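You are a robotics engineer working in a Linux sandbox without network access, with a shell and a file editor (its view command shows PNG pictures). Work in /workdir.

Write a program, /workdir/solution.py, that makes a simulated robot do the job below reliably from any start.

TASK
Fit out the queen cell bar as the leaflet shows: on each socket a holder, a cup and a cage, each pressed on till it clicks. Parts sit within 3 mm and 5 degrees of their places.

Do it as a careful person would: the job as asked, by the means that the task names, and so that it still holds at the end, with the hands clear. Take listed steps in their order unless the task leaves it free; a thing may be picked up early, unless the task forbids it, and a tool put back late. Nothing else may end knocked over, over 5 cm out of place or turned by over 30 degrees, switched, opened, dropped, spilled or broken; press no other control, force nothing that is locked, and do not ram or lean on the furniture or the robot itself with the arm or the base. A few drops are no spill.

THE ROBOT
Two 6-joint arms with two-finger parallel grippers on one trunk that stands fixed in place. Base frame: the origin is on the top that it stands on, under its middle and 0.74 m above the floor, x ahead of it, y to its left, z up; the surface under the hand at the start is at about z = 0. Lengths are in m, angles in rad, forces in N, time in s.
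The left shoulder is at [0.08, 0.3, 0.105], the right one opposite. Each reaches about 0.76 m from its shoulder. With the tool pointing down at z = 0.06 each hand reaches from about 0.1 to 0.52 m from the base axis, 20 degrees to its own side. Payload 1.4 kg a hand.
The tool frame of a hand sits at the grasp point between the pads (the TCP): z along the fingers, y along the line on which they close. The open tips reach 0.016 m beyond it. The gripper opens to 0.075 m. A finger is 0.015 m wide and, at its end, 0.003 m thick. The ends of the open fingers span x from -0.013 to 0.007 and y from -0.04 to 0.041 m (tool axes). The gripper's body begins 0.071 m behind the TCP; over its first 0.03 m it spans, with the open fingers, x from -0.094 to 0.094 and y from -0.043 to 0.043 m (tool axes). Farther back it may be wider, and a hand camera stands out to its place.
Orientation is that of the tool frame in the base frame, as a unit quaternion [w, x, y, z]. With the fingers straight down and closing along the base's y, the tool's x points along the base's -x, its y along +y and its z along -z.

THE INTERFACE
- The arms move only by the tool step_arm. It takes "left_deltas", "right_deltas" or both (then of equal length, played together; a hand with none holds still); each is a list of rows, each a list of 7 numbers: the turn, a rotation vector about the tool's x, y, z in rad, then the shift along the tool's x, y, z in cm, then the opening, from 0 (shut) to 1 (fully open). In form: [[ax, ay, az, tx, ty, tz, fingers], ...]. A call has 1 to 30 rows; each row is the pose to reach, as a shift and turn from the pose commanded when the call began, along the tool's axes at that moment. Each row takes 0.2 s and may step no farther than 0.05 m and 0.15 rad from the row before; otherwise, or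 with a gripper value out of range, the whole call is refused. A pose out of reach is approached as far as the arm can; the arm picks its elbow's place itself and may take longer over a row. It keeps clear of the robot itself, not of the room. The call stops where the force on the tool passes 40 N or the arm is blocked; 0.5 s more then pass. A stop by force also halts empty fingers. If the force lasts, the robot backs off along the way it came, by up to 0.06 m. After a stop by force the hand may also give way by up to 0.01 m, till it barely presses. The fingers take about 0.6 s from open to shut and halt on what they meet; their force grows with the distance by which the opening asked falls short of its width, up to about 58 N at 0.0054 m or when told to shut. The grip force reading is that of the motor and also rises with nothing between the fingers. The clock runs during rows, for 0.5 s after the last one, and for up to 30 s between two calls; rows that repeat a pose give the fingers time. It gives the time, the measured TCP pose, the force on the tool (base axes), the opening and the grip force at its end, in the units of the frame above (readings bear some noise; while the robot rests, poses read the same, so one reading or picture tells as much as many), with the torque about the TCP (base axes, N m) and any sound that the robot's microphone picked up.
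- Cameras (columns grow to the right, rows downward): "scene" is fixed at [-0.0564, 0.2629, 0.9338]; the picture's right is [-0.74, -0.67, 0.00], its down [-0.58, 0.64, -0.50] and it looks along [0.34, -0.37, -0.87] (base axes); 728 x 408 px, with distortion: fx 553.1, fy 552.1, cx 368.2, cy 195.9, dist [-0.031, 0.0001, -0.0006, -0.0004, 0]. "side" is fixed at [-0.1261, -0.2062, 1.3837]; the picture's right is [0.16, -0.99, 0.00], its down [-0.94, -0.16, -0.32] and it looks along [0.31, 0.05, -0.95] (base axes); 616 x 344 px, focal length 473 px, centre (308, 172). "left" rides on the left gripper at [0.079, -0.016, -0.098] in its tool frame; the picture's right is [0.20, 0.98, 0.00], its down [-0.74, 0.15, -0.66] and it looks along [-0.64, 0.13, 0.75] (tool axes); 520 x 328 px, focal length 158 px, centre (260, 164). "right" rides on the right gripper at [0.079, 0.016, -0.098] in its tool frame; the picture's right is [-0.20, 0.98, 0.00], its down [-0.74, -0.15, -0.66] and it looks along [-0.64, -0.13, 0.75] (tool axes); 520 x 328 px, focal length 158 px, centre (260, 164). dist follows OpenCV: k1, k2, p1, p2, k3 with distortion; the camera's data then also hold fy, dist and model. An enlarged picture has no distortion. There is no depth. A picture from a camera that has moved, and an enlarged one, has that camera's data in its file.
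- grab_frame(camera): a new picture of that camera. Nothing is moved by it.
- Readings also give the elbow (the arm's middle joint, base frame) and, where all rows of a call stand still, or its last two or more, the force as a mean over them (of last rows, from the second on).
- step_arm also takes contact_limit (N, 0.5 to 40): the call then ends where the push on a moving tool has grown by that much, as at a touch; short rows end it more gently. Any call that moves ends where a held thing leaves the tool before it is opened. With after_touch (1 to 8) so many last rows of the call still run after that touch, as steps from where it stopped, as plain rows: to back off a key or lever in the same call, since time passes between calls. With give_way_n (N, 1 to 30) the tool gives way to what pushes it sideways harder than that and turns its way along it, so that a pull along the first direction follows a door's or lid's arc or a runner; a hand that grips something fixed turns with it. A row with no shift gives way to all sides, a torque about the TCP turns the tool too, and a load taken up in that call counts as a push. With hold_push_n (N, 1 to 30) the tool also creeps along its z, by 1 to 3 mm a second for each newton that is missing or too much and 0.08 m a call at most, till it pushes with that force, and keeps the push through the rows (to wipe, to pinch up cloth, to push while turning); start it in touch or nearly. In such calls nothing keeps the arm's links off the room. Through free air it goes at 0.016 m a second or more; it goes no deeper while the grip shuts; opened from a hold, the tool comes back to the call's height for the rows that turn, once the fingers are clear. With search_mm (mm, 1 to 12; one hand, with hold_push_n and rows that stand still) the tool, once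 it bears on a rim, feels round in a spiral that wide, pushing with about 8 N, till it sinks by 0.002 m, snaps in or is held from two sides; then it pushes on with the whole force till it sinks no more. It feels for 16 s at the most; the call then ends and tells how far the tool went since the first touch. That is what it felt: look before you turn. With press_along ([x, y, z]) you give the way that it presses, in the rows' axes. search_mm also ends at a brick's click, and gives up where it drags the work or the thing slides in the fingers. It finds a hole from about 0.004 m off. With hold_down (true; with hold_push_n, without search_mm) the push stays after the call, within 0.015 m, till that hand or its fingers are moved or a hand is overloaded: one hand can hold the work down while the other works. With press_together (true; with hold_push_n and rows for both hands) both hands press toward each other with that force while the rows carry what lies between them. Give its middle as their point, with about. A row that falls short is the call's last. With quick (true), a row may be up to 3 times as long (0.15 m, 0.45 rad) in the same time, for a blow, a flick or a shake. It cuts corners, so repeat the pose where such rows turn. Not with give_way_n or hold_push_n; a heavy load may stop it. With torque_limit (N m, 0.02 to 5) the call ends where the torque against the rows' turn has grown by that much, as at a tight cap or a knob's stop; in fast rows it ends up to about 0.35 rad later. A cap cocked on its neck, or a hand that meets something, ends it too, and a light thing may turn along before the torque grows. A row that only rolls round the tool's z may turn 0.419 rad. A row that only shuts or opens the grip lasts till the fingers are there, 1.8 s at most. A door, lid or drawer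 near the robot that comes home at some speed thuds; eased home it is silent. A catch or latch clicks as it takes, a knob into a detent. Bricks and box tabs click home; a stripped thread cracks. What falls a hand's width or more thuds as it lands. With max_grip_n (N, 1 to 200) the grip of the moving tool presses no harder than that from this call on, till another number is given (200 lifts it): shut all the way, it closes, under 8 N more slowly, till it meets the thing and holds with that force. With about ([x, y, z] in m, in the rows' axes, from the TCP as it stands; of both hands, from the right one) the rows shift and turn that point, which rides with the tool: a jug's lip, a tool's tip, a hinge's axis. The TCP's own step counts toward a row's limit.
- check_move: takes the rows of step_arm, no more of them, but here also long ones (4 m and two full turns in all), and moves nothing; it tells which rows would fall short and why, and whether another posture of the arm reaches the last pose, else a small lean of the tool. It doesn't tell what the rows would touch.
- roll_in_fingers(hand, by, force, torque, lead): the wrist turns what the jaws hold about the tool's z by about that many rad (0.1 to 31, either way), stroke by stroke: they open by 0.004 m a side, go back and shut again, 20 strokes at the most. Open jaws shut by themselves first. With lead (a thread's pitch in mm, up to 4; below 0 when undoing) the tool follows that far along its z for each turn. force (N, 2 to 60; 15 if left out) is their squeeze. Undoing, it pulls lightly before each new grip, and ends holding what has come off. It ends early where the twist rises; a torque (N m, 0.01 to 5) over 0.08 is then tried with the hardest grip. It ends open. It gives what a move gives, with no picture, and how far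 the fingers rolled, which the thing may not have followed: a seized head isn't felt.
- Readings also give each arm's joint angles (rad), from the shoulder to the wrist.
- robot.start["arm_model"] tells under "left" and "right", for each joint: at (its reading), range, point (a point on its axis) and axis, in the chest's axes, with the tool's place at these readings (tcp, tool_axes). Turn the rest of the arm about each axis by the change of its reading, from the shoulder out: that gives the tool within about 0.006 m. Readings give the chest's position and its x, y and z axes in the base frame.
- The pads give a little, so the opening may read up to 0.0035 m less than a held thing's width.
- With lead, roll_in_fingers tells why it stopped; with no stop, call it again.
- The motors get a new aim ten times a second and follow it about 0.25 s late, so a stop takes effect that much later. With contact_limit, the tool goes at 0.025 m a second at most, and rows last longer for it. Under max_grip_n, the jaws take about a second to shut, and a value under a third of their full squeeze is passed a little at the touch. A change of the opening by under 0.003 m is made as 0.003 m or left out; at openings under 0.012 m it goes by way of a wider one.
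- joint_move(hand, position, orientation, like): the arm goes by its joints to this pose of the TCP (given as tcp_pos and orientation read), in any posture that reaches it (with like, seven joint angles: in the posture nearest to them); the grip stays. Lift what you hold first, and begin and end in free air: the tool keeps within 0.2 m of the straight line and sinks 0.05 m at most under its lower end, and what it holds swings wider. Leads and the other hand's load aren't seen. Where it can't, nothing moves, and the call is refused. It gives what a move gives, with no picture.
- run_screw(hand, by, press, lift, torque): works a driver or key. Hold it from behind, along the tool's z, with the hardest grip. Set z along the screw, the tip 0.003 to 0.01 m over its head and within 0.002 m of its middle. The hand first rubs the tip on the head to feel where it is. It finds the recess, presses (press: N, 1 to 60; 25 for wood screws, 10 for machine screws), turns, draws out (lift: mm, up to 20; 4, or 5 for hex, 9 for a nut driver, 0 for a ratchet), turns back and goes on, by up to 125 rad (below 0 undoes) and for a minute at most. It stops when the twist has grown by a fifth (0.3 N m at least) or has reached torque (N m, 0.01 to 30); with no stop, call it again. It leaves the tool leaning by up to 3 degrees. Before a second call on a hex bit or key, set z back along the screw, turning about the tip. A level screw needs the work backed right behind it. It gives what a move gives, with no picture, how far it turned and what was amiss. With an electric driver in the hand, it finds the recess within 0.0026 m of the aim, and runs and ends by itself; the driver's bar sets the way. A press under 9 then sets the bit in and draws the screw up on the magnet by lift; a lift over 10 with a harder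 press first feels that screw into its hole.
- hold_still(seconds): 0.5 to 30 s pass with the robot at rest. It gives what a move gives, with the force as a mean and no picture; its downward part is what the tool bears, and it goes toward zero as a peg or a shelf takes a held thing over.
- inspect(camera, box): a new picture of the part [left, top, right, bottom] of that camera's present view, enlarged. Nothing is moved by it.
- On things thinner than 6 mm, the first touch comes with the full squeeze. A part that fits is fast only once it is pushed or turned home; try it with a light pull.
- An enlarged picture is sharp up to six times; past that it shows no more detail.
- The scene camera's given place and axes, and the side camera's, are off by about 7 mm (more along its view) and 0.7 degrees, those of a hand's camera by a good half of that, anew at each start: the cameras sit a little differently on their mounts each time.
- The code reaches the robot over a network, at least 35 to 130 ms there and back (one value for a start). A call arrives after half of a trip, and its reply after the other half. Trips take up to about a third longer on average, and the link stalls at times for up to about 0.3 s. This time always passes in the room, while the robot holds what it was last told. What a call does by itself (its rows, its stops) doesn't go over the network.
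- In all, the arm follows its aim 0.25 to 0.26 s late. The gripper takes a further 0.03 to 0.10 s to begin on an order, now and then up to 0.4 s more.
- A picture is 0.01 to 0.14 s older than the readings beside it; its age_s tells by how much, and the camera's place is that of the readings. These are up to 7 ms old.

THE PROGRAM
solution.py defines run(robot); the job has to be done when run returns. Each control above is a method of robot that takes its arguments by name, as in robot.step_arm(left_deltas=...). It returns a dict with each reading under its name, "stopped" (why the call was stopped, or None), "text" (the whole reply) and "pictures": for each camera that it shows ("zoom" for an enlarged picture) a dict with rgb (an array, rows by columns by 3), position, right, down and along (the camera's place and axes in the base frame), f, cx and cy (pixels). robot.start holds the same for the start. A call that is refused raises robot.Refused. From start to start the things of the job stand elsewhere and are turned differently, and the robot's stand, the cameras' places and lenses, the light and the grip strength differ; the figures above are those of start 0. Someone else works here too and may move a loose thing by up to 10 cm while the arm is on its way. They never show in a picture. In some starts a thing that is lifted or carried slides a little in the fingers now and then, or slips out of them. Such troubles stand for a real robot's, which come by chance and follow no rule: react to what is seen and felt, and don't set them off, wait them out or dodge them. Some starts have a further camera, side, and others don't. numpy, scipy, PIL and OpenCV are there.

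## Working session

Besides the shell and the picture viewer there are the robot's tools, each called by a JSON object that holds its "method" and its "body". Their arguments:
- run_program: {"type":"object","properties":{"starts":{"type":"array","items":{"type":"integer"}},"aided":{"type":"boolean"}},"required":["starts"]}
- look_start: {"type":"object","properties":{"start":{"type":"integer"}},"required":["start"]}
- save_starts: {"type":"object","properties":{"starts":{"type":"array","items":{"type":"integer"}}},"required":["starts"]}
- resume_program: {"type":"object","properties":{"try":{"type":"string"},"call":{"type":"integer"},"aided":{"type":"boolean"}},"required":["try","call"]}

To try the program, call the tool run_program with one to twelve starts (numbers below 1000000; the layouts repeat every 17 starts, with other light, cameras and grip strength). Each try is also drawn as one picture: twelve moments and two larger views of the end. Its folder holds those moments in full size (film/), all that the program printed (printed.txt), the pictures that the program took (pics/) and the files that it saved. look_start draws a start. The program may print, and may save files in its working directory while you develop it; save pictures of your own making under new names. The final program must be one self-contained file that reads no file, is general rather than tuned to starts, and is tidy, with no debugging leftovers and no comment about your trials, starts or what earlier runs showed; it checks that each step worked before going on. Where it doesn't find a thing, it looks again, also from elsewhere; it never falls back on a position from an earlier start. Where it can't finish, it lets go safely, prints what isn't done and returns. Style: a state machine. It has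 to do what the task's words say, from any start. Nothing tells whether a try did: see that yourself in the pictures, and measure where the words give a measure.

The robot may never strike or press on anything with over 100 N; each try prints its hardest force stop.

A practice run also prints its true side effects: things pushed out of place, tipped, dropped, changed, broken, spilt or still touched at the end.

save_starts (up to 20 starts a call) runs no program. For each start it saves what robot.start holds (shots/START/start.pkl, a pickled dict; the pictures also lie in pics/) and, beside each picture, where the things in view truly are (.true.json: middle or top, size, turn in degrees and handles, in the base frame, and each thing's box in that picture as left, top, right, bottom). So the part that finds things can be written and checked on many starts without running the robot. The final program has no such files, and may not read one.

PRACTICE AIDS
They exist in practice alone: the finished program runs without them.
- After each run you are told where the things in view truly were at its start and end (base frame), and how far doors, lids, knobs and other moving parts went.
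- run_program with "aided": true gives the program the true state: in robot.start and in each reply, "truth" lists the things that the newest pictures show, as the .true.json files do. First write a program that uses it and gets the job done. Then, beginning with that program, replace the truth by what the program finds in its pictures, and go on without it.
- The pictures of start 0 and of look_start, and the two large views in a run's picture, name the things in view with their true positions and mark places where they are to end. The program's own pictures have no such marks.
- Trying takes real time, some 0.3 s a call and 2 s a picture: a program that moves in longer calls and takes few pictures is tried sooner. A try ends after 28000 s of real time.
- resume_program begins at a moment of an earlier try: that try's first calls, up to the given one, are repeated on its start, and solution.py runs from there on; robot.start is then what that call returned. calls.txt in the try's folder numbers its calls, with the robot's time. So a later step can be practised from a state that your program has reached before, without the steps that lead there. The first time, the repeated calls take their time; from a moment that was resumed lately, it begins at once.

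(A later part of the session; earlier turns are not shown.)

```bash
cd /workdir && ls && wc -l src/*.py exp/*.py dev/*.py && cat src/a_geometry.py
```

```text
build.py
dev
exp
mont.py
pics
runs
shots
solution.py
src
start0
truth.py
v
  201 src/a_geometry.py
  338 src/b_vision.py
  190 src/c_calib.py
  126 src/d_arm.py
   58 exp/base.py
   24 exp/e1.py
   17 exp/e2.py
   22 exp/e3.py
   32 exp/e4.py
   86 exp/lib.py
   14 dev/an1.py
   32 dev/an2.py
   26 dev/an3.py
   22 dev/an4.py
   36 dev/common.py
   42 dev/fing.py
   43 dev/geo.py
   58 dev/geo2.py
   40 dev/geo3.py
   39 dev/kin.py
  163 dev/old_geometry.py
   10 dev/t1.py
    8 dev/t2.py
   21 dev/t3.py
   14 dev/t4.py
 1662 total
import cv2
import numpy as np
from scipy import ndimage
from scipy.spatial.transform import Rotation

UP = np.array([0.0, 0.0, 1.0])
TOOL_DOWN = np.diag([-1.0, 1.0, -1.0])


# ---------------------------------------------------------------- geometry

def unit(v):
    v = np.asarray(v, float)
    return v / (np.linalg.norm(v, axis=-1, keepdims=True) + 1e-12)


def skew(v):
    return np.array([[0, -v[2], v[1]], [v[2], 0, -v[0]], [-v[1], v[0], 0]], float)


def rot(v):
    """Rotation matrix of a rotation vector."""
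    return cv2.Rodrigues(np.asarray(v, float))[0]


def rotvec(R):
    return Rotation.from_matrix(R).as_rotvec()


def heading(angle):
    return np.stack([np.cos(angle), np.sin(angle), 0.0 * angle], -1)


def angle_between(a, b):
    return float(np.arccos(np.clip(np.dot(unit(a), unit(b)), -1, 1)))


def turn_onto(a, b):
    """The shortest rotation that takes direction a to direction b."""
    return rot(unit(np.cross(a, b)) * angle_between(a, b))


def frame_of(axis):
    """Axes (columns) with z along axis, and x as nearly upward as it can be."""
    x = UP if abs(axis[2]) < 0.95 else np.array([1.0, 0.0, 0.0])
    x = unit(x - axis * (x @ axis))
    return np.column_stack([x, np.cross(axis, x), axis])


def spun(angle, axis):
    """Rotations by an array of angles about axis 0 (x), 1 (y) or 2 (z)."""
    angle = np.asarray(angle, float)
    R = np.zeros(angle.shape + (3, 3))
    i, j = (axis + 1) % 3, (axis + 2) % 3
    R[..., axis, axis] = 1
    R[..., i, i] = R[..., j, j] = np.cos(angle)
    R[..., j, i] = np.sin(angle)
    R[..., i, j] = -R[..., j, i]
    return R


def applied(R, v):
    return (R @ np.asarray(v)[..., None])[..., 0]


def tool_axes(bearing, tilt):
    """A downward tool whose camera lies toward bearing; a positive tilt lowers the camera."""
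    return spun(np.asarray(bearing) - np.pi, 2) @ spun(-np.asarray(tilt), 1) @ TOOL_DOWN


class Chain:
    """One arm's kinematics, and the model of where it truly is at given readings.

    The arm turns about the vertical, pitches at shoulder, elbow and wrist, then leans and rolls
    the tool. Its links are complex numbers (outward + i * upward) in the plane of the arm.
    Joint angles and poses may come as stacks.
    """

    JOINTS = [0, 1, 3, 4, 5, 6]
    GIVE = np.radians([0.0, 0.06, 0.1, 0.35, 0.45, 0.0])     # rad per N m of gravity load
    PLAY = np.radians([0.09, 0.04, 0.04, 0.08, 0.08, 0.06])  # half the backlash
    # Errors: joint offsets, shift of the base, turn of the camera about the fingertips, give.
    SPREAD = np.r_[0.015, 0.03, 0.04, 0.04, 0.04, 0.04, [0.012] * 3, [0.007] * 3,
                   1e-6, 0.0007, 0.001, 0.003, 0.003, 1e-6]

    def __init__(self, model, chest, picture):
        at, axes = np.array(model["at"])[self.JOINTS], np.array(model["axis"])[self.JOINTS]
        points, tcp = np.array(model["point"])[self.JOINTS] + chest, np.array(model["tcp"]) + chest
        self.low, self.high = np.array(model["range"])[self.JOINTS].T
        self.base = points[0] * [1, 1, 0]
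        wrist = points[5] + axes[5] * (axes[5] @ (points[4] - points[5]))
        corners = np.vstack([points[1:4], wrist]) - self.base
        corners = corners @ heading(at[0]) + 1j * corners[:, 2]
        self.shoulder, self.links = corners[0], np.diff(corners) * np.exp(1j * np.cumsum(at[1:4]))
        self.offset = np.zeros(3)
        tool = self.frames(at)[1]
        self.offset = tool.T @ (tcp - wrist)
        self.errors = np.zeros(len(self.SPREAD))
        place, camera = camera_of(picture)
        self.given_mount = (tool.T @ (place - tcp), tool.T @ camera)
        self.mount_shift = np.zeros(3)

    def frames(self, q):
        """TCP, tool axes, and the place and axis of each joint."""
        pitches = np.cumsum(q[..., 1:4], -1)
        corners = self.shoulder + np.cumsum(self.links * np.exp(-1j * pitches), -1)
        corners = np.concatenate([0 * corners[..., :1], 0 * corners[..., :1] + self.shoulder,
                                  corners, corners[..., 2:]], -1)
        places = self.base + heading(q[..., :1]) * corners.real[..., None] + UP * corners.imag[..., None]
        pitched = spun(q[..., 0], 2) @ spun(pitches[..., 2] - np.pi, 1)
        R = pitched @ spun(np.pi / 2 - q[..., 4], 0) @ spun(-q[..., 5], 2) @ TOOL_DOWN
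        across = pitched[..., 1]
        axes = np.stack([0 * across + UP, across, across, across, -pitched[..., 0], R[..., 2]], -2)
        return places[..., 5, :] + R @ self.offset, R, places, axes

    def solve(self, p, R):
        """Joint angles that give a pose; NaN where it is too far."""
        wrist = p - R @ self.offset - self.base
        turn = np.arctan2(wrist[..., 1], wrist[..., 0])
        M = spun(-turn, 2) @ R @ TOOL_DOWN
        pitch = np.arctan2(M[..., 0, 2], M[..., 2, 2]) + np.pi
        upper, fore, hand = self.links
        span = (np.hypot(wrist[..., 0], wrist[..., 1]) + 1j * wrist[..., 2]
                - self.shoulder - hand * np.exp(-1j * pitch))
        cosine = (np.abs(span) ** 2 - abs(upper) ** 2 - abs(fore) ** 2) / (2 * abs(upper * fore))
        elbow = np.arccos(np.where(np.abs(cosine) <= 1, cosine, np.nan)) + np.angle(fore / upper)
        shoulder = np.angle((upper + fore * np.exp(-1j * elbow)) * np.conj(span))
        return np.stack([turn, shoulder, elbow, pitch - shoulder - elbow,
                         np.pi / 2 + np.arcsin(np.clip(M[..., 1, 2], -1, 1)),
                         -np.arctan2(M[..., 1, 0], M[..., 1, 1])], -1)

    def slack(self, q):
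        """How far the nearest joint is from its stop; -1 for a pose out of reach."""
        return np.nan_to_num(np.minimum(q - self.low, self.high - q).min(-1), nan=-1.0)

    def jacobian(self, q, point):
        """Motion and turn of a point of the room, carried by the tool, for each joint."""
        _, _, places, axes = self.frames(q + self.bias(q))
        return np.vstack([np.cross(axes, point - self.errors[6:9] - places).T, axes.T])

    def gravity_load(self, q):
        _, R, P, axes = self.frames(q)
        masses = [(1, 1.4, (P[..., 1, :] + P[..., 2, :]) / 2), (2, 1.0, (P[..., 2, :] + P[..., 3, :]) / 2),
                  (3, 0.8, P[..., 4, :]), (5, 0.7, P[..., 5, :] + 0.075 * R[..., 2])]
        load = np.zeros(q.shape)
        for last, mass, centre in masses:
            arm = centre[..., None, :] - P
            load -= 9.8 * mass * (np.arange(6) <= last) * (axes[..., 0] * arm[..., 1] - axes[..., 1] * arm[..., 0])
        return load

    def bias(self, q, lag=0.0):
        """True joint angles less the readings; lag is the way each joint last moved."""
        return self.errors[:6] + (self.GIVE + self.errors[12:]) * self.gravity_load(q) - self.PLAY * lag

    def true_frames(self, q, lag=0.0):
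        p, R, places, axes = self.frames(q + self.bias(q, lag))
        return p + self.errors[6:9], R, places + self.errors[6:9], axes

    def pose(self, q, lag=0.0):
        return self.true_frames(q, lag)[:2]

    def readings_for(self, p, R):
        """The readings at which the tool truly has this pose."""
        true = self.solve(p - self.errors[6:9], R)
        return true - self.bias(true - self.errors[:6])

    def mount(self):
        """The camera's place and axes in the tool frame."""
        turn = rot(self.errors[9:12])
        return TIP + turn @ (self.given_mount[0] + self.mount_shift - TIP), turn @ self.given_mount[1]

    def readings_of(self, picture, near):
        """The joint readings behind a picture's camera data, which has more digits."""
        place, axes = camera_of(picture)
        R = axes @ self.given_mount[1].T
        q = self.solve(place - R @ self.given_mount[0], R)
        return q if np.abs(q - near).max() < 0.02 else near


def camera_of(picture):
    axes = np.column_stack([picture["right"], picture["down"], picture["along"]])
    return np.array(picture["position"], float), Rotation.from_matrix(axes).as_matrix()


# The gripper, in the tool frame. The pads meet in the plane y = 0.
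TIP = np.array([0.007, 0.0, 0.016])
FINGER_PROFILE = np.array([[0.007, 0.0165], [-0.005, 0.0165], [-0.046, -0.026],
                           [-0.07, -0.053], [-0.097, -0.064], [0.007, -0.064]])


def finger_thickness(z):
    return np.interp(z, [-0.064, -0.036, -0.0097, 0.015], [0.025, 0.0182, 0.00755, 0.00326])


def in_fingers(points, gap, margin):
    """Which points (tool frame) lie in the fingers or in the body behind them."""
    x, y, z = points[..., 0], np.abs(points[..., 1]), points[..., 2]
    back = np.interp(z, FINGER_PROFILE[4:0:-1, 1], FINGER_PROFILE[4:0:-1, 0])
    finger = ((z < 0.0165 + margin) & (x > back - 1.4 * margin) & (y > gap / 2 - margin)
              & (y < gap / 2 + finger_thickness(z) + margin))
    return (x < 0.007 + margin) & (z > -0.2) & (finger | ((z < -0.06) & (y < 0.05)))
```

```bash
cd /workdir && cat src/b_vision.py
```

```text
# ---------------------------------------------------------------- pictures

class View:
    """A white-balanced picture of a hand camera, with the state of the arm that took it."""

    def __init__(self, picture, white, chain, q, lag, gap):
        self.rgb = cv2.GaussianBlur(picture["rgb"].astype(np.float32), (0, 0), 0.8) / white
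        self.f, self.centre = float(picture["f"]), np.array([picture["cx"], picture["cy"]]) - 0.5
        self.size = np.array(self.rgb.shape[1::-1])
        self.chain, self.q, self.lag, self.gap = chain, q, lag, gap
        self.layers = {}
        self.update()

    def update(self):
        self.tcp, self.tool = self.chain.pose(self.q, self.lag)
        place, axes = self.chain.mount()
        self.place, self.axes = self.tcp + self.tool @ place, self.tool @ axes

    def project(self, points):
        local = (points - self.place) @ self.axes
        depth = np.maximum(local[..., 2], 1e-4)
        return local[..., :2] / depth[..., None] * self.f + self.centre, depth

    def rays(self, uv):
        xy = (np.asarray(uv, float) - self.centre) / self.f
        return np.concatenate([xy, np.ones_like(xy[..., :1])], -1) @ self.axes.T

    def on_plane(self, uv, z):
        ray = self.rays(uv)
        return self.place + ray * ((z - self.place[2]) / np.minimum(ray[..., 2:], -1e-6))

    def inside(self, uv, margin=2):
        return np.all((uv > margin) & (uv < self.size - 1 - margin), axis=-1)

    def hidden_by_hand(self, points, margin=0.0007):
        """Which points the gripper covers, or has just beside them in the picture."""
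        eye, local = self.tool.T @ (self.place - self.tcp), (points - self.tcp) @ self.tool
        rays = unit(local - eye)
        reach = np.arange(0.06, 0.17, 0.0012)
        return in_fingers(eye + rays[:, None] * reach[None, :, None], self.gap, margin).any(1)

    def layer(self, name):
        if name not in self.layers:
            self.layers[name] = LAYERS[name](self.rgb).astype(np.float32)
        return self.layers[name]

    def sample(self, image, uv, outside=0):
        uv = uv.astype(np.float32)
        flat = uv.reshape(len(uv), -1, 2)
        values = cv2.remap(image, flat[..., 0], flat[..., 1], cv2.INTER_LINEAR, borderValue=outside)
        return values.reshape(uv.shape[:-1] + image.shape[2:])


def chroma(rgb):
    """Log red/green and log blue/green: what colour is left once the light is taken out."""
    logs = np.log(rgb + 1.0)
    return logs[..., 0] - logs[..., 1], logs[..., 2] - logs[..., 1]


def ramp(value, zero, one):
    return np.clip((value - zero) / (one - zero), 0, 1)


def is_table(rgb):
    return ramp(chroma(rgb)[0], -0.05, -0.11)


def is_cup(rgb):
    u, v = chroma(rgb)
    return ramp(u, 0.19, 0.29) * ramp(u + 0.9 * v, 0.07, 0.13)


def is_cage(rgb):
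    u, v = chroma(rgb)
    return ramp(v, -0.28, -0.38) * ramp(u, -0.06, -0.02)


def is_cream(rgb):
    u, v = chroma(rgb)
    return (ramp(u, -0.07, -0.02) * ramp(u, 0.17, 0.12) * ramp(v, -0.38, -0.3)
            * np.maximum(ramp(v, -0.03, -0.07) * ramp(rgb[..., 1], 95, 125), ramp(rgb[..., 1], 225, 245)))


def is_wood(rgb):
    u, v = chroma(rgb)
    return ramp(u, 0.08, 0.14) * ramp(v, -0.36, -0.3) * ramp(rgb[..., 1], 200, 170) * (1 - is_cup(rgb))


def not_grey(rgb):
    u, v = chroma(rgb)
    return 80 * ramp(np.hypot(u, v), 0.03, 0.2) + 0.7 * np.clip(rgb[..., 1], 60, 190)


LAYERS = {
    "table": is_table, "cup": is_cup, "cage": is_cage, "holder": is_cream, "wood": is_wood,
    "red": lambda rgb: 1.5 * (rgb[..., 0] - rgb[..., 1]),
    "orange": lambda rgb: rgb[..., 0] - rgb[..., 2],
    "bright": lambda rgb: 0.6 * rgb[..., 0] + 0.4 * rgb[..., 1],
    "dark grey": lambda rgb: -not_grey(rgb),
}


# ---------------------------------------------------------------- shapes
# A shape's edges(eye) gives, in its own frame, points on the edges that are seen from eye,
# the direction of the edge at each, and the way across it in which the shape's layer falls.

class Round:
    """A part that is round about its axis, which points upward when the part is fitted."""

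    def __init__(self, name, layer, contrast, profile, bore=0.0, seat=0.0):
        self.name, self.layer, self.contrast = name, layer, contrast
        self.profile = np.array(profile) / 1000      # (height over the middle, radius)
        self.bore, self.seat = bore / 1000, seat / 1000
        self.length, self.radius = np.ptp(self.profile[:, 0]), self.profile[:, 1].max()

    def in_outline(self, local, eye):
        """Which lines of sight through these points (own frame) meet the part."""
        ray = local - eye
        flat = np.maximum((ray[:, :2] ** 2).sum(1), 1e-12)
        rise = np.where(np.abs(ray[:, 2]) < 1e-9, 1e-9, ray[:, 2])
        nearest = -(ray[:, :2] @ eye[:2]) / flat
        hit = np.zeros(len(local), bool)
        for (h0, r0), (h1, r1) in zip(self.profile, self.profile[1:]):
            ends = (h0 - eye[2]) / rise, (h1 - eye[2]) / rise
            for t in (np.clip(nearest, np.minimum(*ends), np.maximum(*ends)), *ends):
                p = eye + ray * t[:, None]
                hit |= np.hypot(p[:, 0], p[:, 1]) < np.interp(p[:, 2], [h0, h1], [r0, r1])
        return hit

    def edges(self, eye):
        ring = heading(np.arange(0, 2 * np.pi, np.pi / 28))
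        around = np.cross(UP, ring)
        rows = []
        for height, radius in self.profile:
            rim = ring * radius + UP * height
            across = unit(np.cross(around, rim - eye))
            rows += [np.hstack([rim, around, across]), np.hstack([rim, around, -across])]
        bearing, distance = np.arctan2(eye[1], eye[0]), np.hypot(eye[0], eye[1])
        for (h0, r0), (h1, r1) in zip(self.profile, self.profile[1:]):
            if r0 == r1 and distance > r0:
                heights = np.linspace(h0 + 0.0008, h1 - 0.0008, int(np.sqrt((h1 - h0) * 12000)))
                for sign in (1, -1):
                    out = heading(bearing + sign * np.arccos(r0 / distance))
                    rows.append([np.r_[out * r0 + UP * h, UP, out] for h in heights])
        rows = np.vstack(rows)
        rows = rows[~self.in_outline(rows[:, :3] + rows[:, 6:] * 0.00008, eye)
                    & self.in_outline(rows[:, :3] - rows[:, 6:] * 0.0003, eye)]
        if self is HOLDER and eye[2] > 0.5 * distance:
            height, radius = self.profile[-1]
            outer = np.hstack([ring * radius + UP * height, around, ring])
            rows = np.vstack([rows, np.hstack([ring * self.bore + UP * height, around, -ring]),
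                              outer[self.in_outline(outer[:, :3] + ring * 0.0006, eye)]])
        return rows


HOLDER = Round("holder", "bright", 25, [(-8, 12), (2.8, 12), (2.801, 9.3), (8, 9.3)], 6.15, 34.5)
CUP = Round("cup", "red", 40, [(-7, 4.7), (-6, 5.75), (7, 5.75)], 4.5, 44.0)
CAGE = Round("cage", "orange", 50, [(-33, 11.45), (31.5, 11.45), (33, 9.5)], 9.7, 70.3)
STUD = Round("stud", "bright", 25, [(-3.75, 8.15), (2.9, 8.15), (3.75, 7.4)], seat=30.25)
KINDS = (HOLDER, CUP, CAGE)


class Bar:
    """The pale wood that shows between the dark socket plates.

    Its frame has x along the bar and its origin on the wood under the given socket.
    """

    name, layer, contrast = "bar", "bright", 55
    PITCH, HALF_LENGTH, HALF_WIDTH, PLATE = 0.056, 0.168, 0.0118, 0.015
    TOP, PLATE_HEIGHT = 0.024, 0.0024
    SOCKETS = (np.arange(5) - 2) * PITCH

    def __init__(self, socket=2):
        self.origin = self.SOCKETS[socket]

    def edges(self, eye):
        rows, width = [], np.linspace(-0.01, 0.01, 12)
        for sign in (-1, 1):
            for x in self.SOCKETS + sign * self.PLATE - self.origin:
                z = self.PLATE_HEIGHT if (x - eye[0]) * sign > 0 else 0.0
                rows += [(x, y, z, 0, 1, 0, -sign, 0, 0) for y in width]
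            for gap in (np.arange(6) - 2.5) * self.PITCH - self.origin:
                rows += [(gap + x, sign * self.HALF_WIDTH, 0, 1, 0, 0, 0, sign, 0) for x in width]
            rows += [(sign * self.HALF_LENGTH - self.origin, y, 0, 0, 1, 0, sign, 0, 0) for y in width]
        return np.array(rows, float)


class Fingers:
    """The outer outline of the fingers at one opening (tool frame)."""

    name, layer, contrast = "fingers", "dark grey", 40

    def __init__(self, gap):
        self.gap = gap

    def edges(self, eye):
        rows = []
        for sign in (-1, 1):
            for z in np.arange(0.014, -0.028, -0.0015):
                flare = 0.17 if z > -0.0097 else 0.4
                rows.append((0.0065, sign * (self.gap / 2 + finger_thickness(z)), z, 0, sign * flare, -1, 0, sign, 0))
            rows += [(0.0065, sign * (self.gap / 2 + y), 0.016, 0, 1, 0, 0, 0, 1)
                     for y in np.linspace(0.0008, 0.002, 8)]
        return np.array(rows, float)


# ---------------------------------------------------------------- fitting a shape to its edges

def visible_edges(view, shape, centre, axes, blockers=()):
    """Edge points that show in a view: in the room, in the picture, and their normals there."""
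    rows = shape.edges(axes.T @ (view.place - centre))
    points, along, across = centre + rows[:, :3] @ axes.T, rows[:, 3:6] @ axes.T, rows[:, 6:] @ axes.T
    uv, depth = view.project(points)
    keep = view.inside(uv) & (depth > 0.02)
    if keep.any() and not isinstance(shape, Fingers):
        keep[keep] = ~view.hidden_by_hand(points[keep])
    for kind, place, axis in blockers:
        frame = frame_of(axis)
        for shift in (-0.0008, 0.0008):
            keep &= ~kind.in_outline((points + across * shift - place) @ frame, (view.place - place) @ frame)
    points, along, across, uv = points[keep], along[keep], across[keep], uv[keep]
    normals = unit(view.project(points + along * 1e-4)[0] - uv)[:, ::-1] * [1, -1]
    normals *= np.sign(((view.project(points + across * 1e-4)[0] - uv) * normals).sum(1))[:, None]
    return points, uv, normals


def edge_image(view, shape, scale):
    """The layer that a shape's edges show in; a cage's mesh is filled in."""
    if shape is not CAGE:
        return view.layer(shape.layer)
    size = 2 * int(0.0019 * scale + 0.5) + 1
    key = ("filled", size)
    if key not in view.layers:
        disc = cv2.getStructuringElement(cv2.MORPH_ELLIPSE, (size, size))
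        view.layers[key] = cv2.morphologyEx(view.layer(shape.layer), cv2.MORPH_CLOSE, disc)
    return view.layers[key]


def best_match(view, shape, poses, reach, blockers=(), frame=np.eye(3)):
    """Try each pose at every shift within reach (m, along the axes of frame).

    Gives (score, centre, axes) of the one with the most contrast across its edges.
    """
    reach = np.broadcast_to(reach, 3)
    scale = view.f / view.project(poses[0][0])[1]
    step = max(0.0005, 1.2 / scale, reach.max() / 10)
    counts = np.rint(reach / step).astype(int)
    grid = np.mgrid[tuple(slice(-n, n + 1) for n in counts)].reshape(3, -1).T
    shifts = (grid * step @ frame.T).astype(np.float32)
    cost = 0.05 * ((grid / np.maximum(counts, 1)) ** 2).sum(1)
    image = cv2.GaussianBlur(edge_image(view, shape, scale), (0, 0), 0.3 * step * scale)
    best = (-1.0, *poses[0])
    for centre, axes in poses:
        points, _, normals = visible_edges(view, shape, centre, axes, blockers)
        if len(points) < 12:
            continue
        few = np.linspace(0, len(points) - 1, min(len(points), 110)).astype(int)
        local = ((points[few] - view.place) @ view.axes).astype(np.float32)[:, None] + shifts @ view.axes.astype(np.float32)
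        zoom = view.f / np.maximum(local[..., 2:], 0.01)
        uv, across = local[..., :2] * zoom + view.centre, normals[few, None] * np.maximum(zoom * step, 1.5)
        fall = view.sample(image, uv - across, np.nan) - view.sample(image, uv + across, np.nan)
        scores = np.nansum(np.tanh(fall / shape.contrast), 0) / (len(few) + 8) - cost
        k = scores.argmax()
        if scores[k] > best[0]:
            best = (float(scores[k]), centre + shifts[k], axes)
    return best


def edge_offsets(view, image, uv, normals, reach):
    """How far along each normal the image falls most steeply, and by how much it falls there."""
    steps = np.arange(-np.ceil(reach) - 4, np.ceil(reach) + 4.1, 0.5)
    lines = uv[:, None] + normals[:, None] * steps[None, :, None]
    sideways = normals[:, None, ::-1] * [1, -1]
    profiles = sum(view.sample(image, np.clip(lines + sideways * k, 0, view.size - 1)) for k in (-1, 0, 1)) / 3
    fall = -ndimage.gaussian_filter1d(profiles, 1.6, axis=1, order=1, mode="nearest") * 8
    peaks = (fall[:, 1:-1] >= fall[:, :-2]) & (fall[:, 1:-1] > fall[:, 2:]) & (np.abs(steps[1:-1]) <= reach)
    merit = np.where(peaks, np.sqrt(np.maximum(fall[:, 1:-1], 0)) * np.exp(-(steps[1:-1] / reach) ** 2), 0)
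    k, i = merit.argmax(1) + 1, np.arange(len(uv))
    a, b, c = fall[i, k - 1], fall[i, k], fall[i, k + 1]
    fraction = np.clip(0.5 * (a - c) / np.minimum(a - 2 * b + c, -1e-6), -1, 1)
    return steps[k] + 0.5 * fraction, np.where(merit.max(1) > 0, b, 0)


def belief(shift, turn, frame=np.eye(3)):
    """Information matrix of a pose from its spreads along and about a frame's axes."""
    info = np.zeros((6, 6))
    info[:3, :3] = frame @ np.diag(np.broadcast_to(shift, 3) ** -2.0) @ frame.T
    info[3:, 3:] = frame @ np.diag(np.broadcast_to(turn, 3) ** -2.0) @ frame.T
    return info


class Fit:
    """A pose refined on the edges in one or more views.

    support is the share of the visible edge points that lie on an edge in the picture.
    """

    def __init__(self, views, shape, centre, axes, info, blockers=(), expected=None, reach=0.0015):
        expected = centre if expected is None else expected
        self.shape, self.centre, self.axes = shape, centre, axes
        self.support, self.count, self.info = 0.0, 0, info
        for span in (reach, 0.7 * reach, 0.0008, 0.0006, 0.0005):
            terms = [term for term in (self.measure(view, span, blockers) for view in views) if term]
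            if not terms:
                self.support = 0.0
                return
            J, miss, weight, tolerance = (np.concatenate(column) for column in zip(*terms))
            moved = np.r_[self.centre - expected, rotvec(self.axes @ axes.T)]
            step = np.zeros(6)
            for loose in (3.0, 1.5, 1.0, 1.0):
                w = weight / (1 + ((miss - J @ step) / (loose * tolerance)) ** 2) ** 2
                self.info = info + (J.T * w) @ J
                step = np.linalg.solve(self.info, (J.T * w) @ miss - info @ moved)
            self.centre, self.axes = self.centre + step[:3], rot(step[3:]) @ self.axes
        self.count = len(miss)
        self.support = float(np.mean((weight > 0) & (np.abs(miss - J @ step) < tolerance)))

    @property
    def axis(self):
        return self.axes[:, 2]

    def measure(self, view, span, blockers):
        points, uv, normals = visible_edges(view, self.shape, self.centre, self.axes, blockers)
        if len(points) < 10:
            return None
        depth = view.project(points)[1]
        scale = view.f / np.median(depth)
        image = edge_image(view, self.shape, scale)
        miss, fall = edge_offsets(view, image, uv, normals, max(2.0, span * scale))
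        slant = (normals * (uv - view.centre)).sum(1) / view.f
        by_shift = np.column_stack([normals, -slant]) @ view.axes.T * (view.f / depth)[:, None]
        J = np.hstack([by_shift, np.cross(points - self.centre, by_shift)])
        noise = np.hypot(0.4, 0.00008 * scale)
        weight = (fall > 7) * ramp(fall, 0, 25) * min(1.0, 30 / len(points)) / noise ** 2
        return J, miss, weight, np.full(len(miss), 2.2 * noise)
```

```bash
cd /workdir && cat src/c_calib.py && cat src/d_arm.py
```

```text
# ---------------------------------------------------------------- calibration

def white_of(pictures):
    """Channel gains that make the grey gripper body, low in these whole pictures, neutral."""
    patches = []
    for picture in pictures:
        h, w = picture["rgb"].shape[:2]
        patches.append(picture["rgb"][int(0.8 * h):int(0.95 * h), int(0.42 * w):int(0.58 * w)].reshape(-1, 3))
    patch = np.concatenate(patches).astype(float)
    grey = patch[patch.mean(1) < np.percentile(patch.mean(1), 85)].mean(0)
    return (grey / grey.mean()).astype(np.float32)


def find_mount(chain, views):
    """Correct the camera's place on the hand from the fingers, seen at several openings."""
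    for reach in (0.014, 0.002, 0.0):
        for view in views:
            view.update()
        shifts, infos = [], []
        for view in views:
            shape, start = Fingers(view.gap), view.tcp
            if reach:
                start = best_match(view, shape, [(start, view.tool)], reach)[1]
            fit = Fit([view], shape, start, view.tool, belief(0.005, 1e-5))
            shifts.append(view.tool.T @ (fit.centre - view.tcp))
            infos.append(view.tool.T @ fit.info[:3, :3] @ view.tool * (fit.support ** 4 + 1e-6))
        chain.mount_shift -= np.linalg.solve(sum(infos), sum(i @ s for i, s in zip(infos, shifts)))
    for view in views:
        view.update()
    return min(Fit([v], Fingers(v.gap), v.tcp, v.tool, belief(0.0002, 1e-5)).support for v in views)


class Plan:
    """A map of the table top seen from above."""

    CELL, CORNER, SHAPE = 0.002, np.array([-0.06, -0.8]), (400, 800)

    @classmethod
    def points(cls, z):
        grid = np.moveaxis(np.mgrid[:cls.SHAPE[0], :cls.SHAPE[1]], 0, -1) * cls.CELL + cls.CORNER
        return np.concatenate([grid, np.full(cls.SHAPE + (1,), z)], -1)

    @classmethod
    def cell(cls, points):
        index = np.rint((points[..., :2] - cls.CORNER) / cls.CELL).astype(int)
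        return np.clip(index[..., 0], 0, cls.SHAPE[0] - 1), np.clip(index[..., 1], 0, cls.SHAPE[1] - 1)

    @classmethod
    def place(cls, cell, z):
        return np.r_[np.array(cell) * cls.CELL + cls.CORNER, z]

    @classmethod
    def disc(cls, radius):
        n = int(radius / cls.CELL + 0.5)
        return cv2.getStructuringElement(cv2.MORPH_ELLIPSE, (2 * n + 1, 2 * n + 1))


def open_pixels(view):
    """1 where the gripper leaves the picture free."""
    if "open" not in view.layers:
        uv = np.moveaxis(np.mgrid[0:view.size[1]:10, 0:view.size[0]:10][::-1], 0, -1)
        covered = view.hidden_by_hand(view.place + view.rays(uv).reshape(-1, 3), 0.003).reshape(uv.shape[:2])
        covered |= (uv[..., 1] - view.centre[1]) / view.f > 0.62
        free = cv2.erode(1 - covered.astype(np.float32), np.ones((2, 2)))
        view.layers["open"] = cv2.resize(free, tuple(view.size))
    return view.layers["open"]


def from_above(view, names, z):
    """Layers of a view laid on the plane at height z, and how well the view shows each cell."""
    points = Plan.points(z)
    uv, depth = view.project(points)
    uv = np.clip(uv, -10, 5000)
    sight = points - view.place
    steepness = -sight[..., 2] / np.linalg.norm(sight, axis=-1)
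    quality = view.sample(open_pixels(view), uv) * (depth > 0.02) * ramp(steepness, 0.35, 0.9) ** 2
    return [view.sample(view.layer(name), uv) for name in names], quality.astype(np.float32)


def landmarks_in(view):
    """Holders, cups and the bar's pale patches as single blobs: (name, pixel)."""
    found, free = [], open_pixels(view)
    ground = cv2.blur(np.maximum(view.layer("table"), view.layer("wood")), (3, 3))
    for name, sizes in (("holder", (0.018, 0.040)), ("cup", (0.009, 0.019))):
        mask = cv2.morphologyEx((view.layer(name) > 0.4).astype(np.uint8), cv2.MORPH_CLOSE, np.ones((3, 3)))
        for contour in cv2.findContours(mask, cv2.RETR_EXTERNAL, cv2.CHAIN_APPROX_NONE)[0]:
            hull = cv2.convexHull(contour)
            moments = cv2.moments(hull)
            if moments["m00"] < 20:
                continue
            uv = np.array([moments["m10"], moments["m01"]]) / moments["m00"]
            ray = view.rays(uv)
            depth = view.project(view.on_plane(uv, 0.01))[1]
            size = 2 * np.sqrt(moments["m00"] / np.pi / np.linalg.norm(ray)) * depth / view.f
            outline = uv + (contour[:, 0] - uv) * 1.5
            if (unit(ray)[2] > -0.5 or not sizes[0] < size < sizes[1] or not view.inside(outline, 0).all()
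                    or view.sample(free, outline).min() < 0.5 or view.sample(ground, outline).mean() < 0.45):
                continue
            on_table = view.sample(view.layer("table"), outline).mean()
            if on_table > 0.5:
                found.append((name, uv))
            elif name == "holder" and on_table < 0.25 and cv2.contourArea(contour) > 0.8 * moments["m00"]:
                found.append(("patch", uv))
    return found


class Adjustment:
    """Joint estimate of both arms' errors and of the landmarks that their cameras saw."""

    def __init__(self, chains):
        self.chains = chains
        self.marks = []      # dicts: name, place, height and its spread
        self.sightings = []  # (view, mark, offset from the mark, place in the camera's frame, spreads)

    def add_mark(self, name, place, spread):
        self.marks.append({"name": name, "place": np.array(place), "height": place[2], "spread": spread})
        return len(self.marks) - 1

    def add_sighting(self, view, mark, point, across, depth, offset=np.zeros(3)):
        self.sightings.append((view, mark, offset, (point - view.place) @ view.axes, across, depth))

    def solve(self, rounds=4):
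        n = len(Chain.SPREAD)
        size = n * len(self.chains) + 3 * len(self.marks)
        first = n * len(self.chains)
        views = {id(s[0]): s[0] for s in self.sightings}
        for _ in range(rounds):
            H, g = np.zeros((size, size)), np.zeros(size)
            for k, chain in enumerate(self.chains):
                block = slice(k * n, (k + 1) * n)
                H[block, block] += np.diag(Chain.SPREAD ** -2)
                g[block] -= chain.errors * Chain.SPREAD ** -2
            for k, mark in enumerate(self.marks):
                i = first + 3 * k
                H[i:i + 3, i:i + 3] += np.diag([1.0, 1.0, mark["spread"] ** -2])
                g[i + 2] += (mark["height"] - mark["place"][2]) * mark["spread"] ** -2
            loads = {key: view.chain.gravity_load(view.q) for key, view in views.items()}
            self.misses = []
            for view, k, offset, local, across, depth in self.sightings:
                seen = view.place + view.axes @ local
                distance = np.linalg.norm(local)
                whiten = (frame_of(unit(seen - view.place)) / (np.array([across, across, depth]) * distance)).T
                by_joint = view.chain.jacobian(view.q, seen)[:3]
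                by_mount = -skew(seen - view.tcp - view.tool @ TIP) @ view.tool
                J = whiten @ np.hstack([by_joint, np.eye(3), by_mount, by_joint * loads[id(view)], -np.eye(3)])
                miss = whiten @ (self.marks[k]["place"] + offset - seen)
                weight = 1 / (1 + miss @ miss / 6)
                start = self.chains.index(view.chain) * n
                index = np.r_[start:start + n, first + 3 * k:first + 3 * k + 3]
                H[np.ix_(index, index)] += weight * J.T @ J
                g[index] += weight * J.T @ miss
                self.misses.append(miss)
            step = np.linalg.solve(H, g)
            for k, chain in enumerate(self.chains):
                chain.errors += step[k * n:(k + 1) * n]
            for k, mark in enumerate(self.marks):
                mark["place"] += step[first + 3 * k:first + 3 * k + 3]
            for view in views.values():
                view.update()


def rough_calibration(chains, views):
    """Match blobs from view to view, and let each new view improve the arms' errors."""
    heights = {"holder": 0.009, "cup": 0.006, "patch": Bar.TOP}
    blobs = [landmarks_in(view) for view in views]
    for gate, across in ((0.014, 0.012), (0.008, 0.006)):
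        adjustment = Adjustment(chains)
        for view, found in zip(views, blobs):
            view.update()
            points = [(name, view.on_plane(uv, heights[name])) for name, uv in found]
            gaps = [[(mark["place"] - point, k) for k, mark in enumerate(adjustment.marks) if mark["name"] == name]
                    for name, point in points]
            shifts = [np.zeros(3)] + [d for row in gaps for d, _ in row if np.linalg.norm(d) < 3.5 * gate]

            def agreement(shift):
                near = [min(np.linalg.norm(d - shift) for d, _ in row) for row in gaps if row]
                return np.exp(-(np.array(near) / gate) ** 2).sum() - (np.linalg.norm(shift) / (4 * gate)) ** 2

            shift = max(shifts, key=agreement)
            for (name, point), row in zip(points, gaps):
                distance, k = min([(np.linalg.norm(d - shift), k) for d, k in row], default=(1.0, None))
                if distance > 1.3 * gate:
                    k = adjustment.add_mark(name, (point + shift) * [1, 1, 0] + UP * heights[name], 0.001)
                adjustment.add_sighting(view, k, point, across, 1.0)
            adjustment.solve(3)
    for view in views:
        view.update()
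    return adjustment


# ---------------------------------------------------------------- one arm

class Arm:
    """Moves one arm in closed loop on its joint readings, and takes its camera's pictures."""

    FRICTION = np.array([0.006, 0.011, 0.016, 0.012, 0.014, 0.012])   # rad that a moving joint trails
    STIFFNESS = np.array([80.0, 80.0, 80.0, 10.0, 10.0, 10.0])        # N m per rad
    FULL_GAP = 0.075

    def __init__(self, robot, side):
        start = robot.start
        self.robot, self.side = robot, side
        self.lens = start["pictures"][side]
        self.chain = Chain(start["arm_model"][side], np.array(start["chest position"]), self.lens)
        self.white = white_of([self.lens])
        self.trail = {1: self.FRICTION.copy(), -1: self.FRICTION.copy()}
        self.lag, self.opening, self.clicks = np.zeros(6), 1.0, 0
        self.q = np.array(start[side + "_joint angles"])[Chain.JOINTS]
        self.aim = self.q.copy()
        self.note(start)

    def note(self, reply):
        q = np.array(reply[self.side + "_joint angles"])[Chain.JOINTS]
        self.lag = np.where(np.abs(q - self.q) > 0.003, np.sign(q - self.q), self.lag)
        self.q, self.gap = q, reply[self.side + "_finger_gap"]
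        self.reply = reply
        self.clicks += reply["text"].count("snap") + reply["text"].count("click")
        return reply

    def pose(self):
        return self.chain.pose(self.q, self.lag)

    def command(self, aim):
        self.aim = np.clip(aim, self.chain.low, self.chain.high)
        p, R, _, _ = self.chain.frames(self.aim)
        return self.note(self.robot.joint_move(
            hand=self.side, position=p.tolist(), orientation=np.roll(Rotation.from_matrix(R).as_quat(), 1).tolist(),
            like=np.insert(self.aim, 2, 0).tolist()))

    def rest(self, seconds=0.5):
        return self.note(self.robot.hold_still(seconds=seconds))

    def shift(self, change):
        """Turn the joints by change, leading each by what friction makes it trail."""
        way, goal = np.sign(change), self.q + change
        lead = np.where(way > 0, self.trail[1], -self.trail[-1])
        self.command(np.where(way != 0, goal + lead, self.q + 0.6 * (self.aim - self.q)))
        self.rest()
        for sign in (1, -1):
            behind = sign * (self.aim - self.q)
            learn = (way == sign) & (np.abs(behind - self.FRICTION) < 0.015)
            self.trail[sign] += 0.5 * learn * (behind - self.trail[sign])

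    def go(self, goal):
        self.shift(np.where(np.abs(goal - self.q) > 0.003, goal - self.q, 0.0))

    def place(self, point, target, R, sideways=0.002, upward=0.002, turn=0.02, rounds=3):
        """Bring a point of the tool frame to target, within these tolerances.

        A joint that moves ends a little off, so only those move that are worth it.
        """
        weight = 1 / np.array([sideways, sideways, upward, turn, turn, turn])
        for left in range(rounds, -1, -1):
            p, now = self.pose()
            miss = weight * np.r_[target - p - now @ point, rotvec(R @ now.T)]
            if not left or max(np.hypot(*miss[:2]), np.abs(miss[2:]).max()) < 1:
                break
            goal = self.chain.readings_for(target - R @ point, R, self.q)
            if goal is not None and np.abs(goal - self.q).max() > 0.06:
                self.go(goal)
                continue
            J = weight[:, None] * self.chain.jacobian(self.q + self.chain.bias(self.q), p + now @ point)
            options = []
            for moving in np.ndindex((2,) * 6):
                A = J * moving
                change = np.linalg.solve(A.T @ A + 20 * np.eye(6), A.T @ miss) * moving
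                options.append((((A @ change - miss) ** 2).sum() + ((0.002 * A) ** 2).sum(), change))
            change = min(options, key=lambda option: option[0])[1]
            if not change.any():
                break
            self.shift(np.clip(change, -0.08, 0.08))
        return np.linalg.norm(miss[:3] / weight[:3])

    def push(self, point, goal, force):
        """Aim at the joint angles goal, and beyond them so far that the point pushes with force."""
        p, R = self.pose()
        torque = self.chain.jacobian(self.q + self.chain.bias(self.q), p + R @ point)[:3].T @ force
        self.command(goal + torque / self.STIFFNESS)
        self.rest()

    def rows(self, rows, **options):
        return self.note(self.robot.step_arm(**{self.side + "_deltas": rows}, **options))

    def fingers(self, gap, **options):
        self.opening = float(np.clip(gap / self.FULL_GAP, 0, 1))
        return self.rows([[0] * 6 + [self.opening]] * 3, **options)

    def picture(self, left, top, width):
        box = [left, top, left + width, top + int(width * 164 / 260 + 0.5)]
        return self.robot.inspect(camera=self.side, box=box)["pictures"]["zoom"]

    def view_of(self, picture):
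        self.q = self.chain.readings_of(picture, self.q)
        return View(picture, self.white, self.chain, self.q, self.lag, self.gap)

    def wide_view(self):
        """The whole field of view at twice the resolution."""
        tiles = [[self.picture(x, y, 260) for x in (0, 260)] for y in (0, 164)]
        rgb = np.vstack([np.hstack([tile["rgb"] for tile in row]) for row in tiles])
        return self.view_of({**tiles[0][0], "rgb": rgb})

    def close_view(self, points, margin):
        """An enlarged view of these points with margin (m) around them."""
        p, R = self.pose()
        place, axes = self.chain.mount()
        local = (np.atleast_2d(points) - p - R @ place) @ R @ axes
        depth = np.maximum(local[:, 2:], 0.03)
        uv = local[:, :2] / depth * self.lens["f"] + [self.lens["cx"], self.lens["cy"]]
        pad = margin * self.lens["f"] / depth
        low, high = (uv - pad).min(0), (uv + pad).max(0)
        width = int(np.clip(max((high - low) * [1, 260 / 164]), 87, 520))
        size = np.array([width, int(width * 164 / 260 + 0.5)])
        corner = np.clip(np.rint((low + high - size) / 2), 0, [520, 328] - size).astype(int)
        return self.view_of(self.picture(int(corner[0]), int(corner[1]), width))
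```

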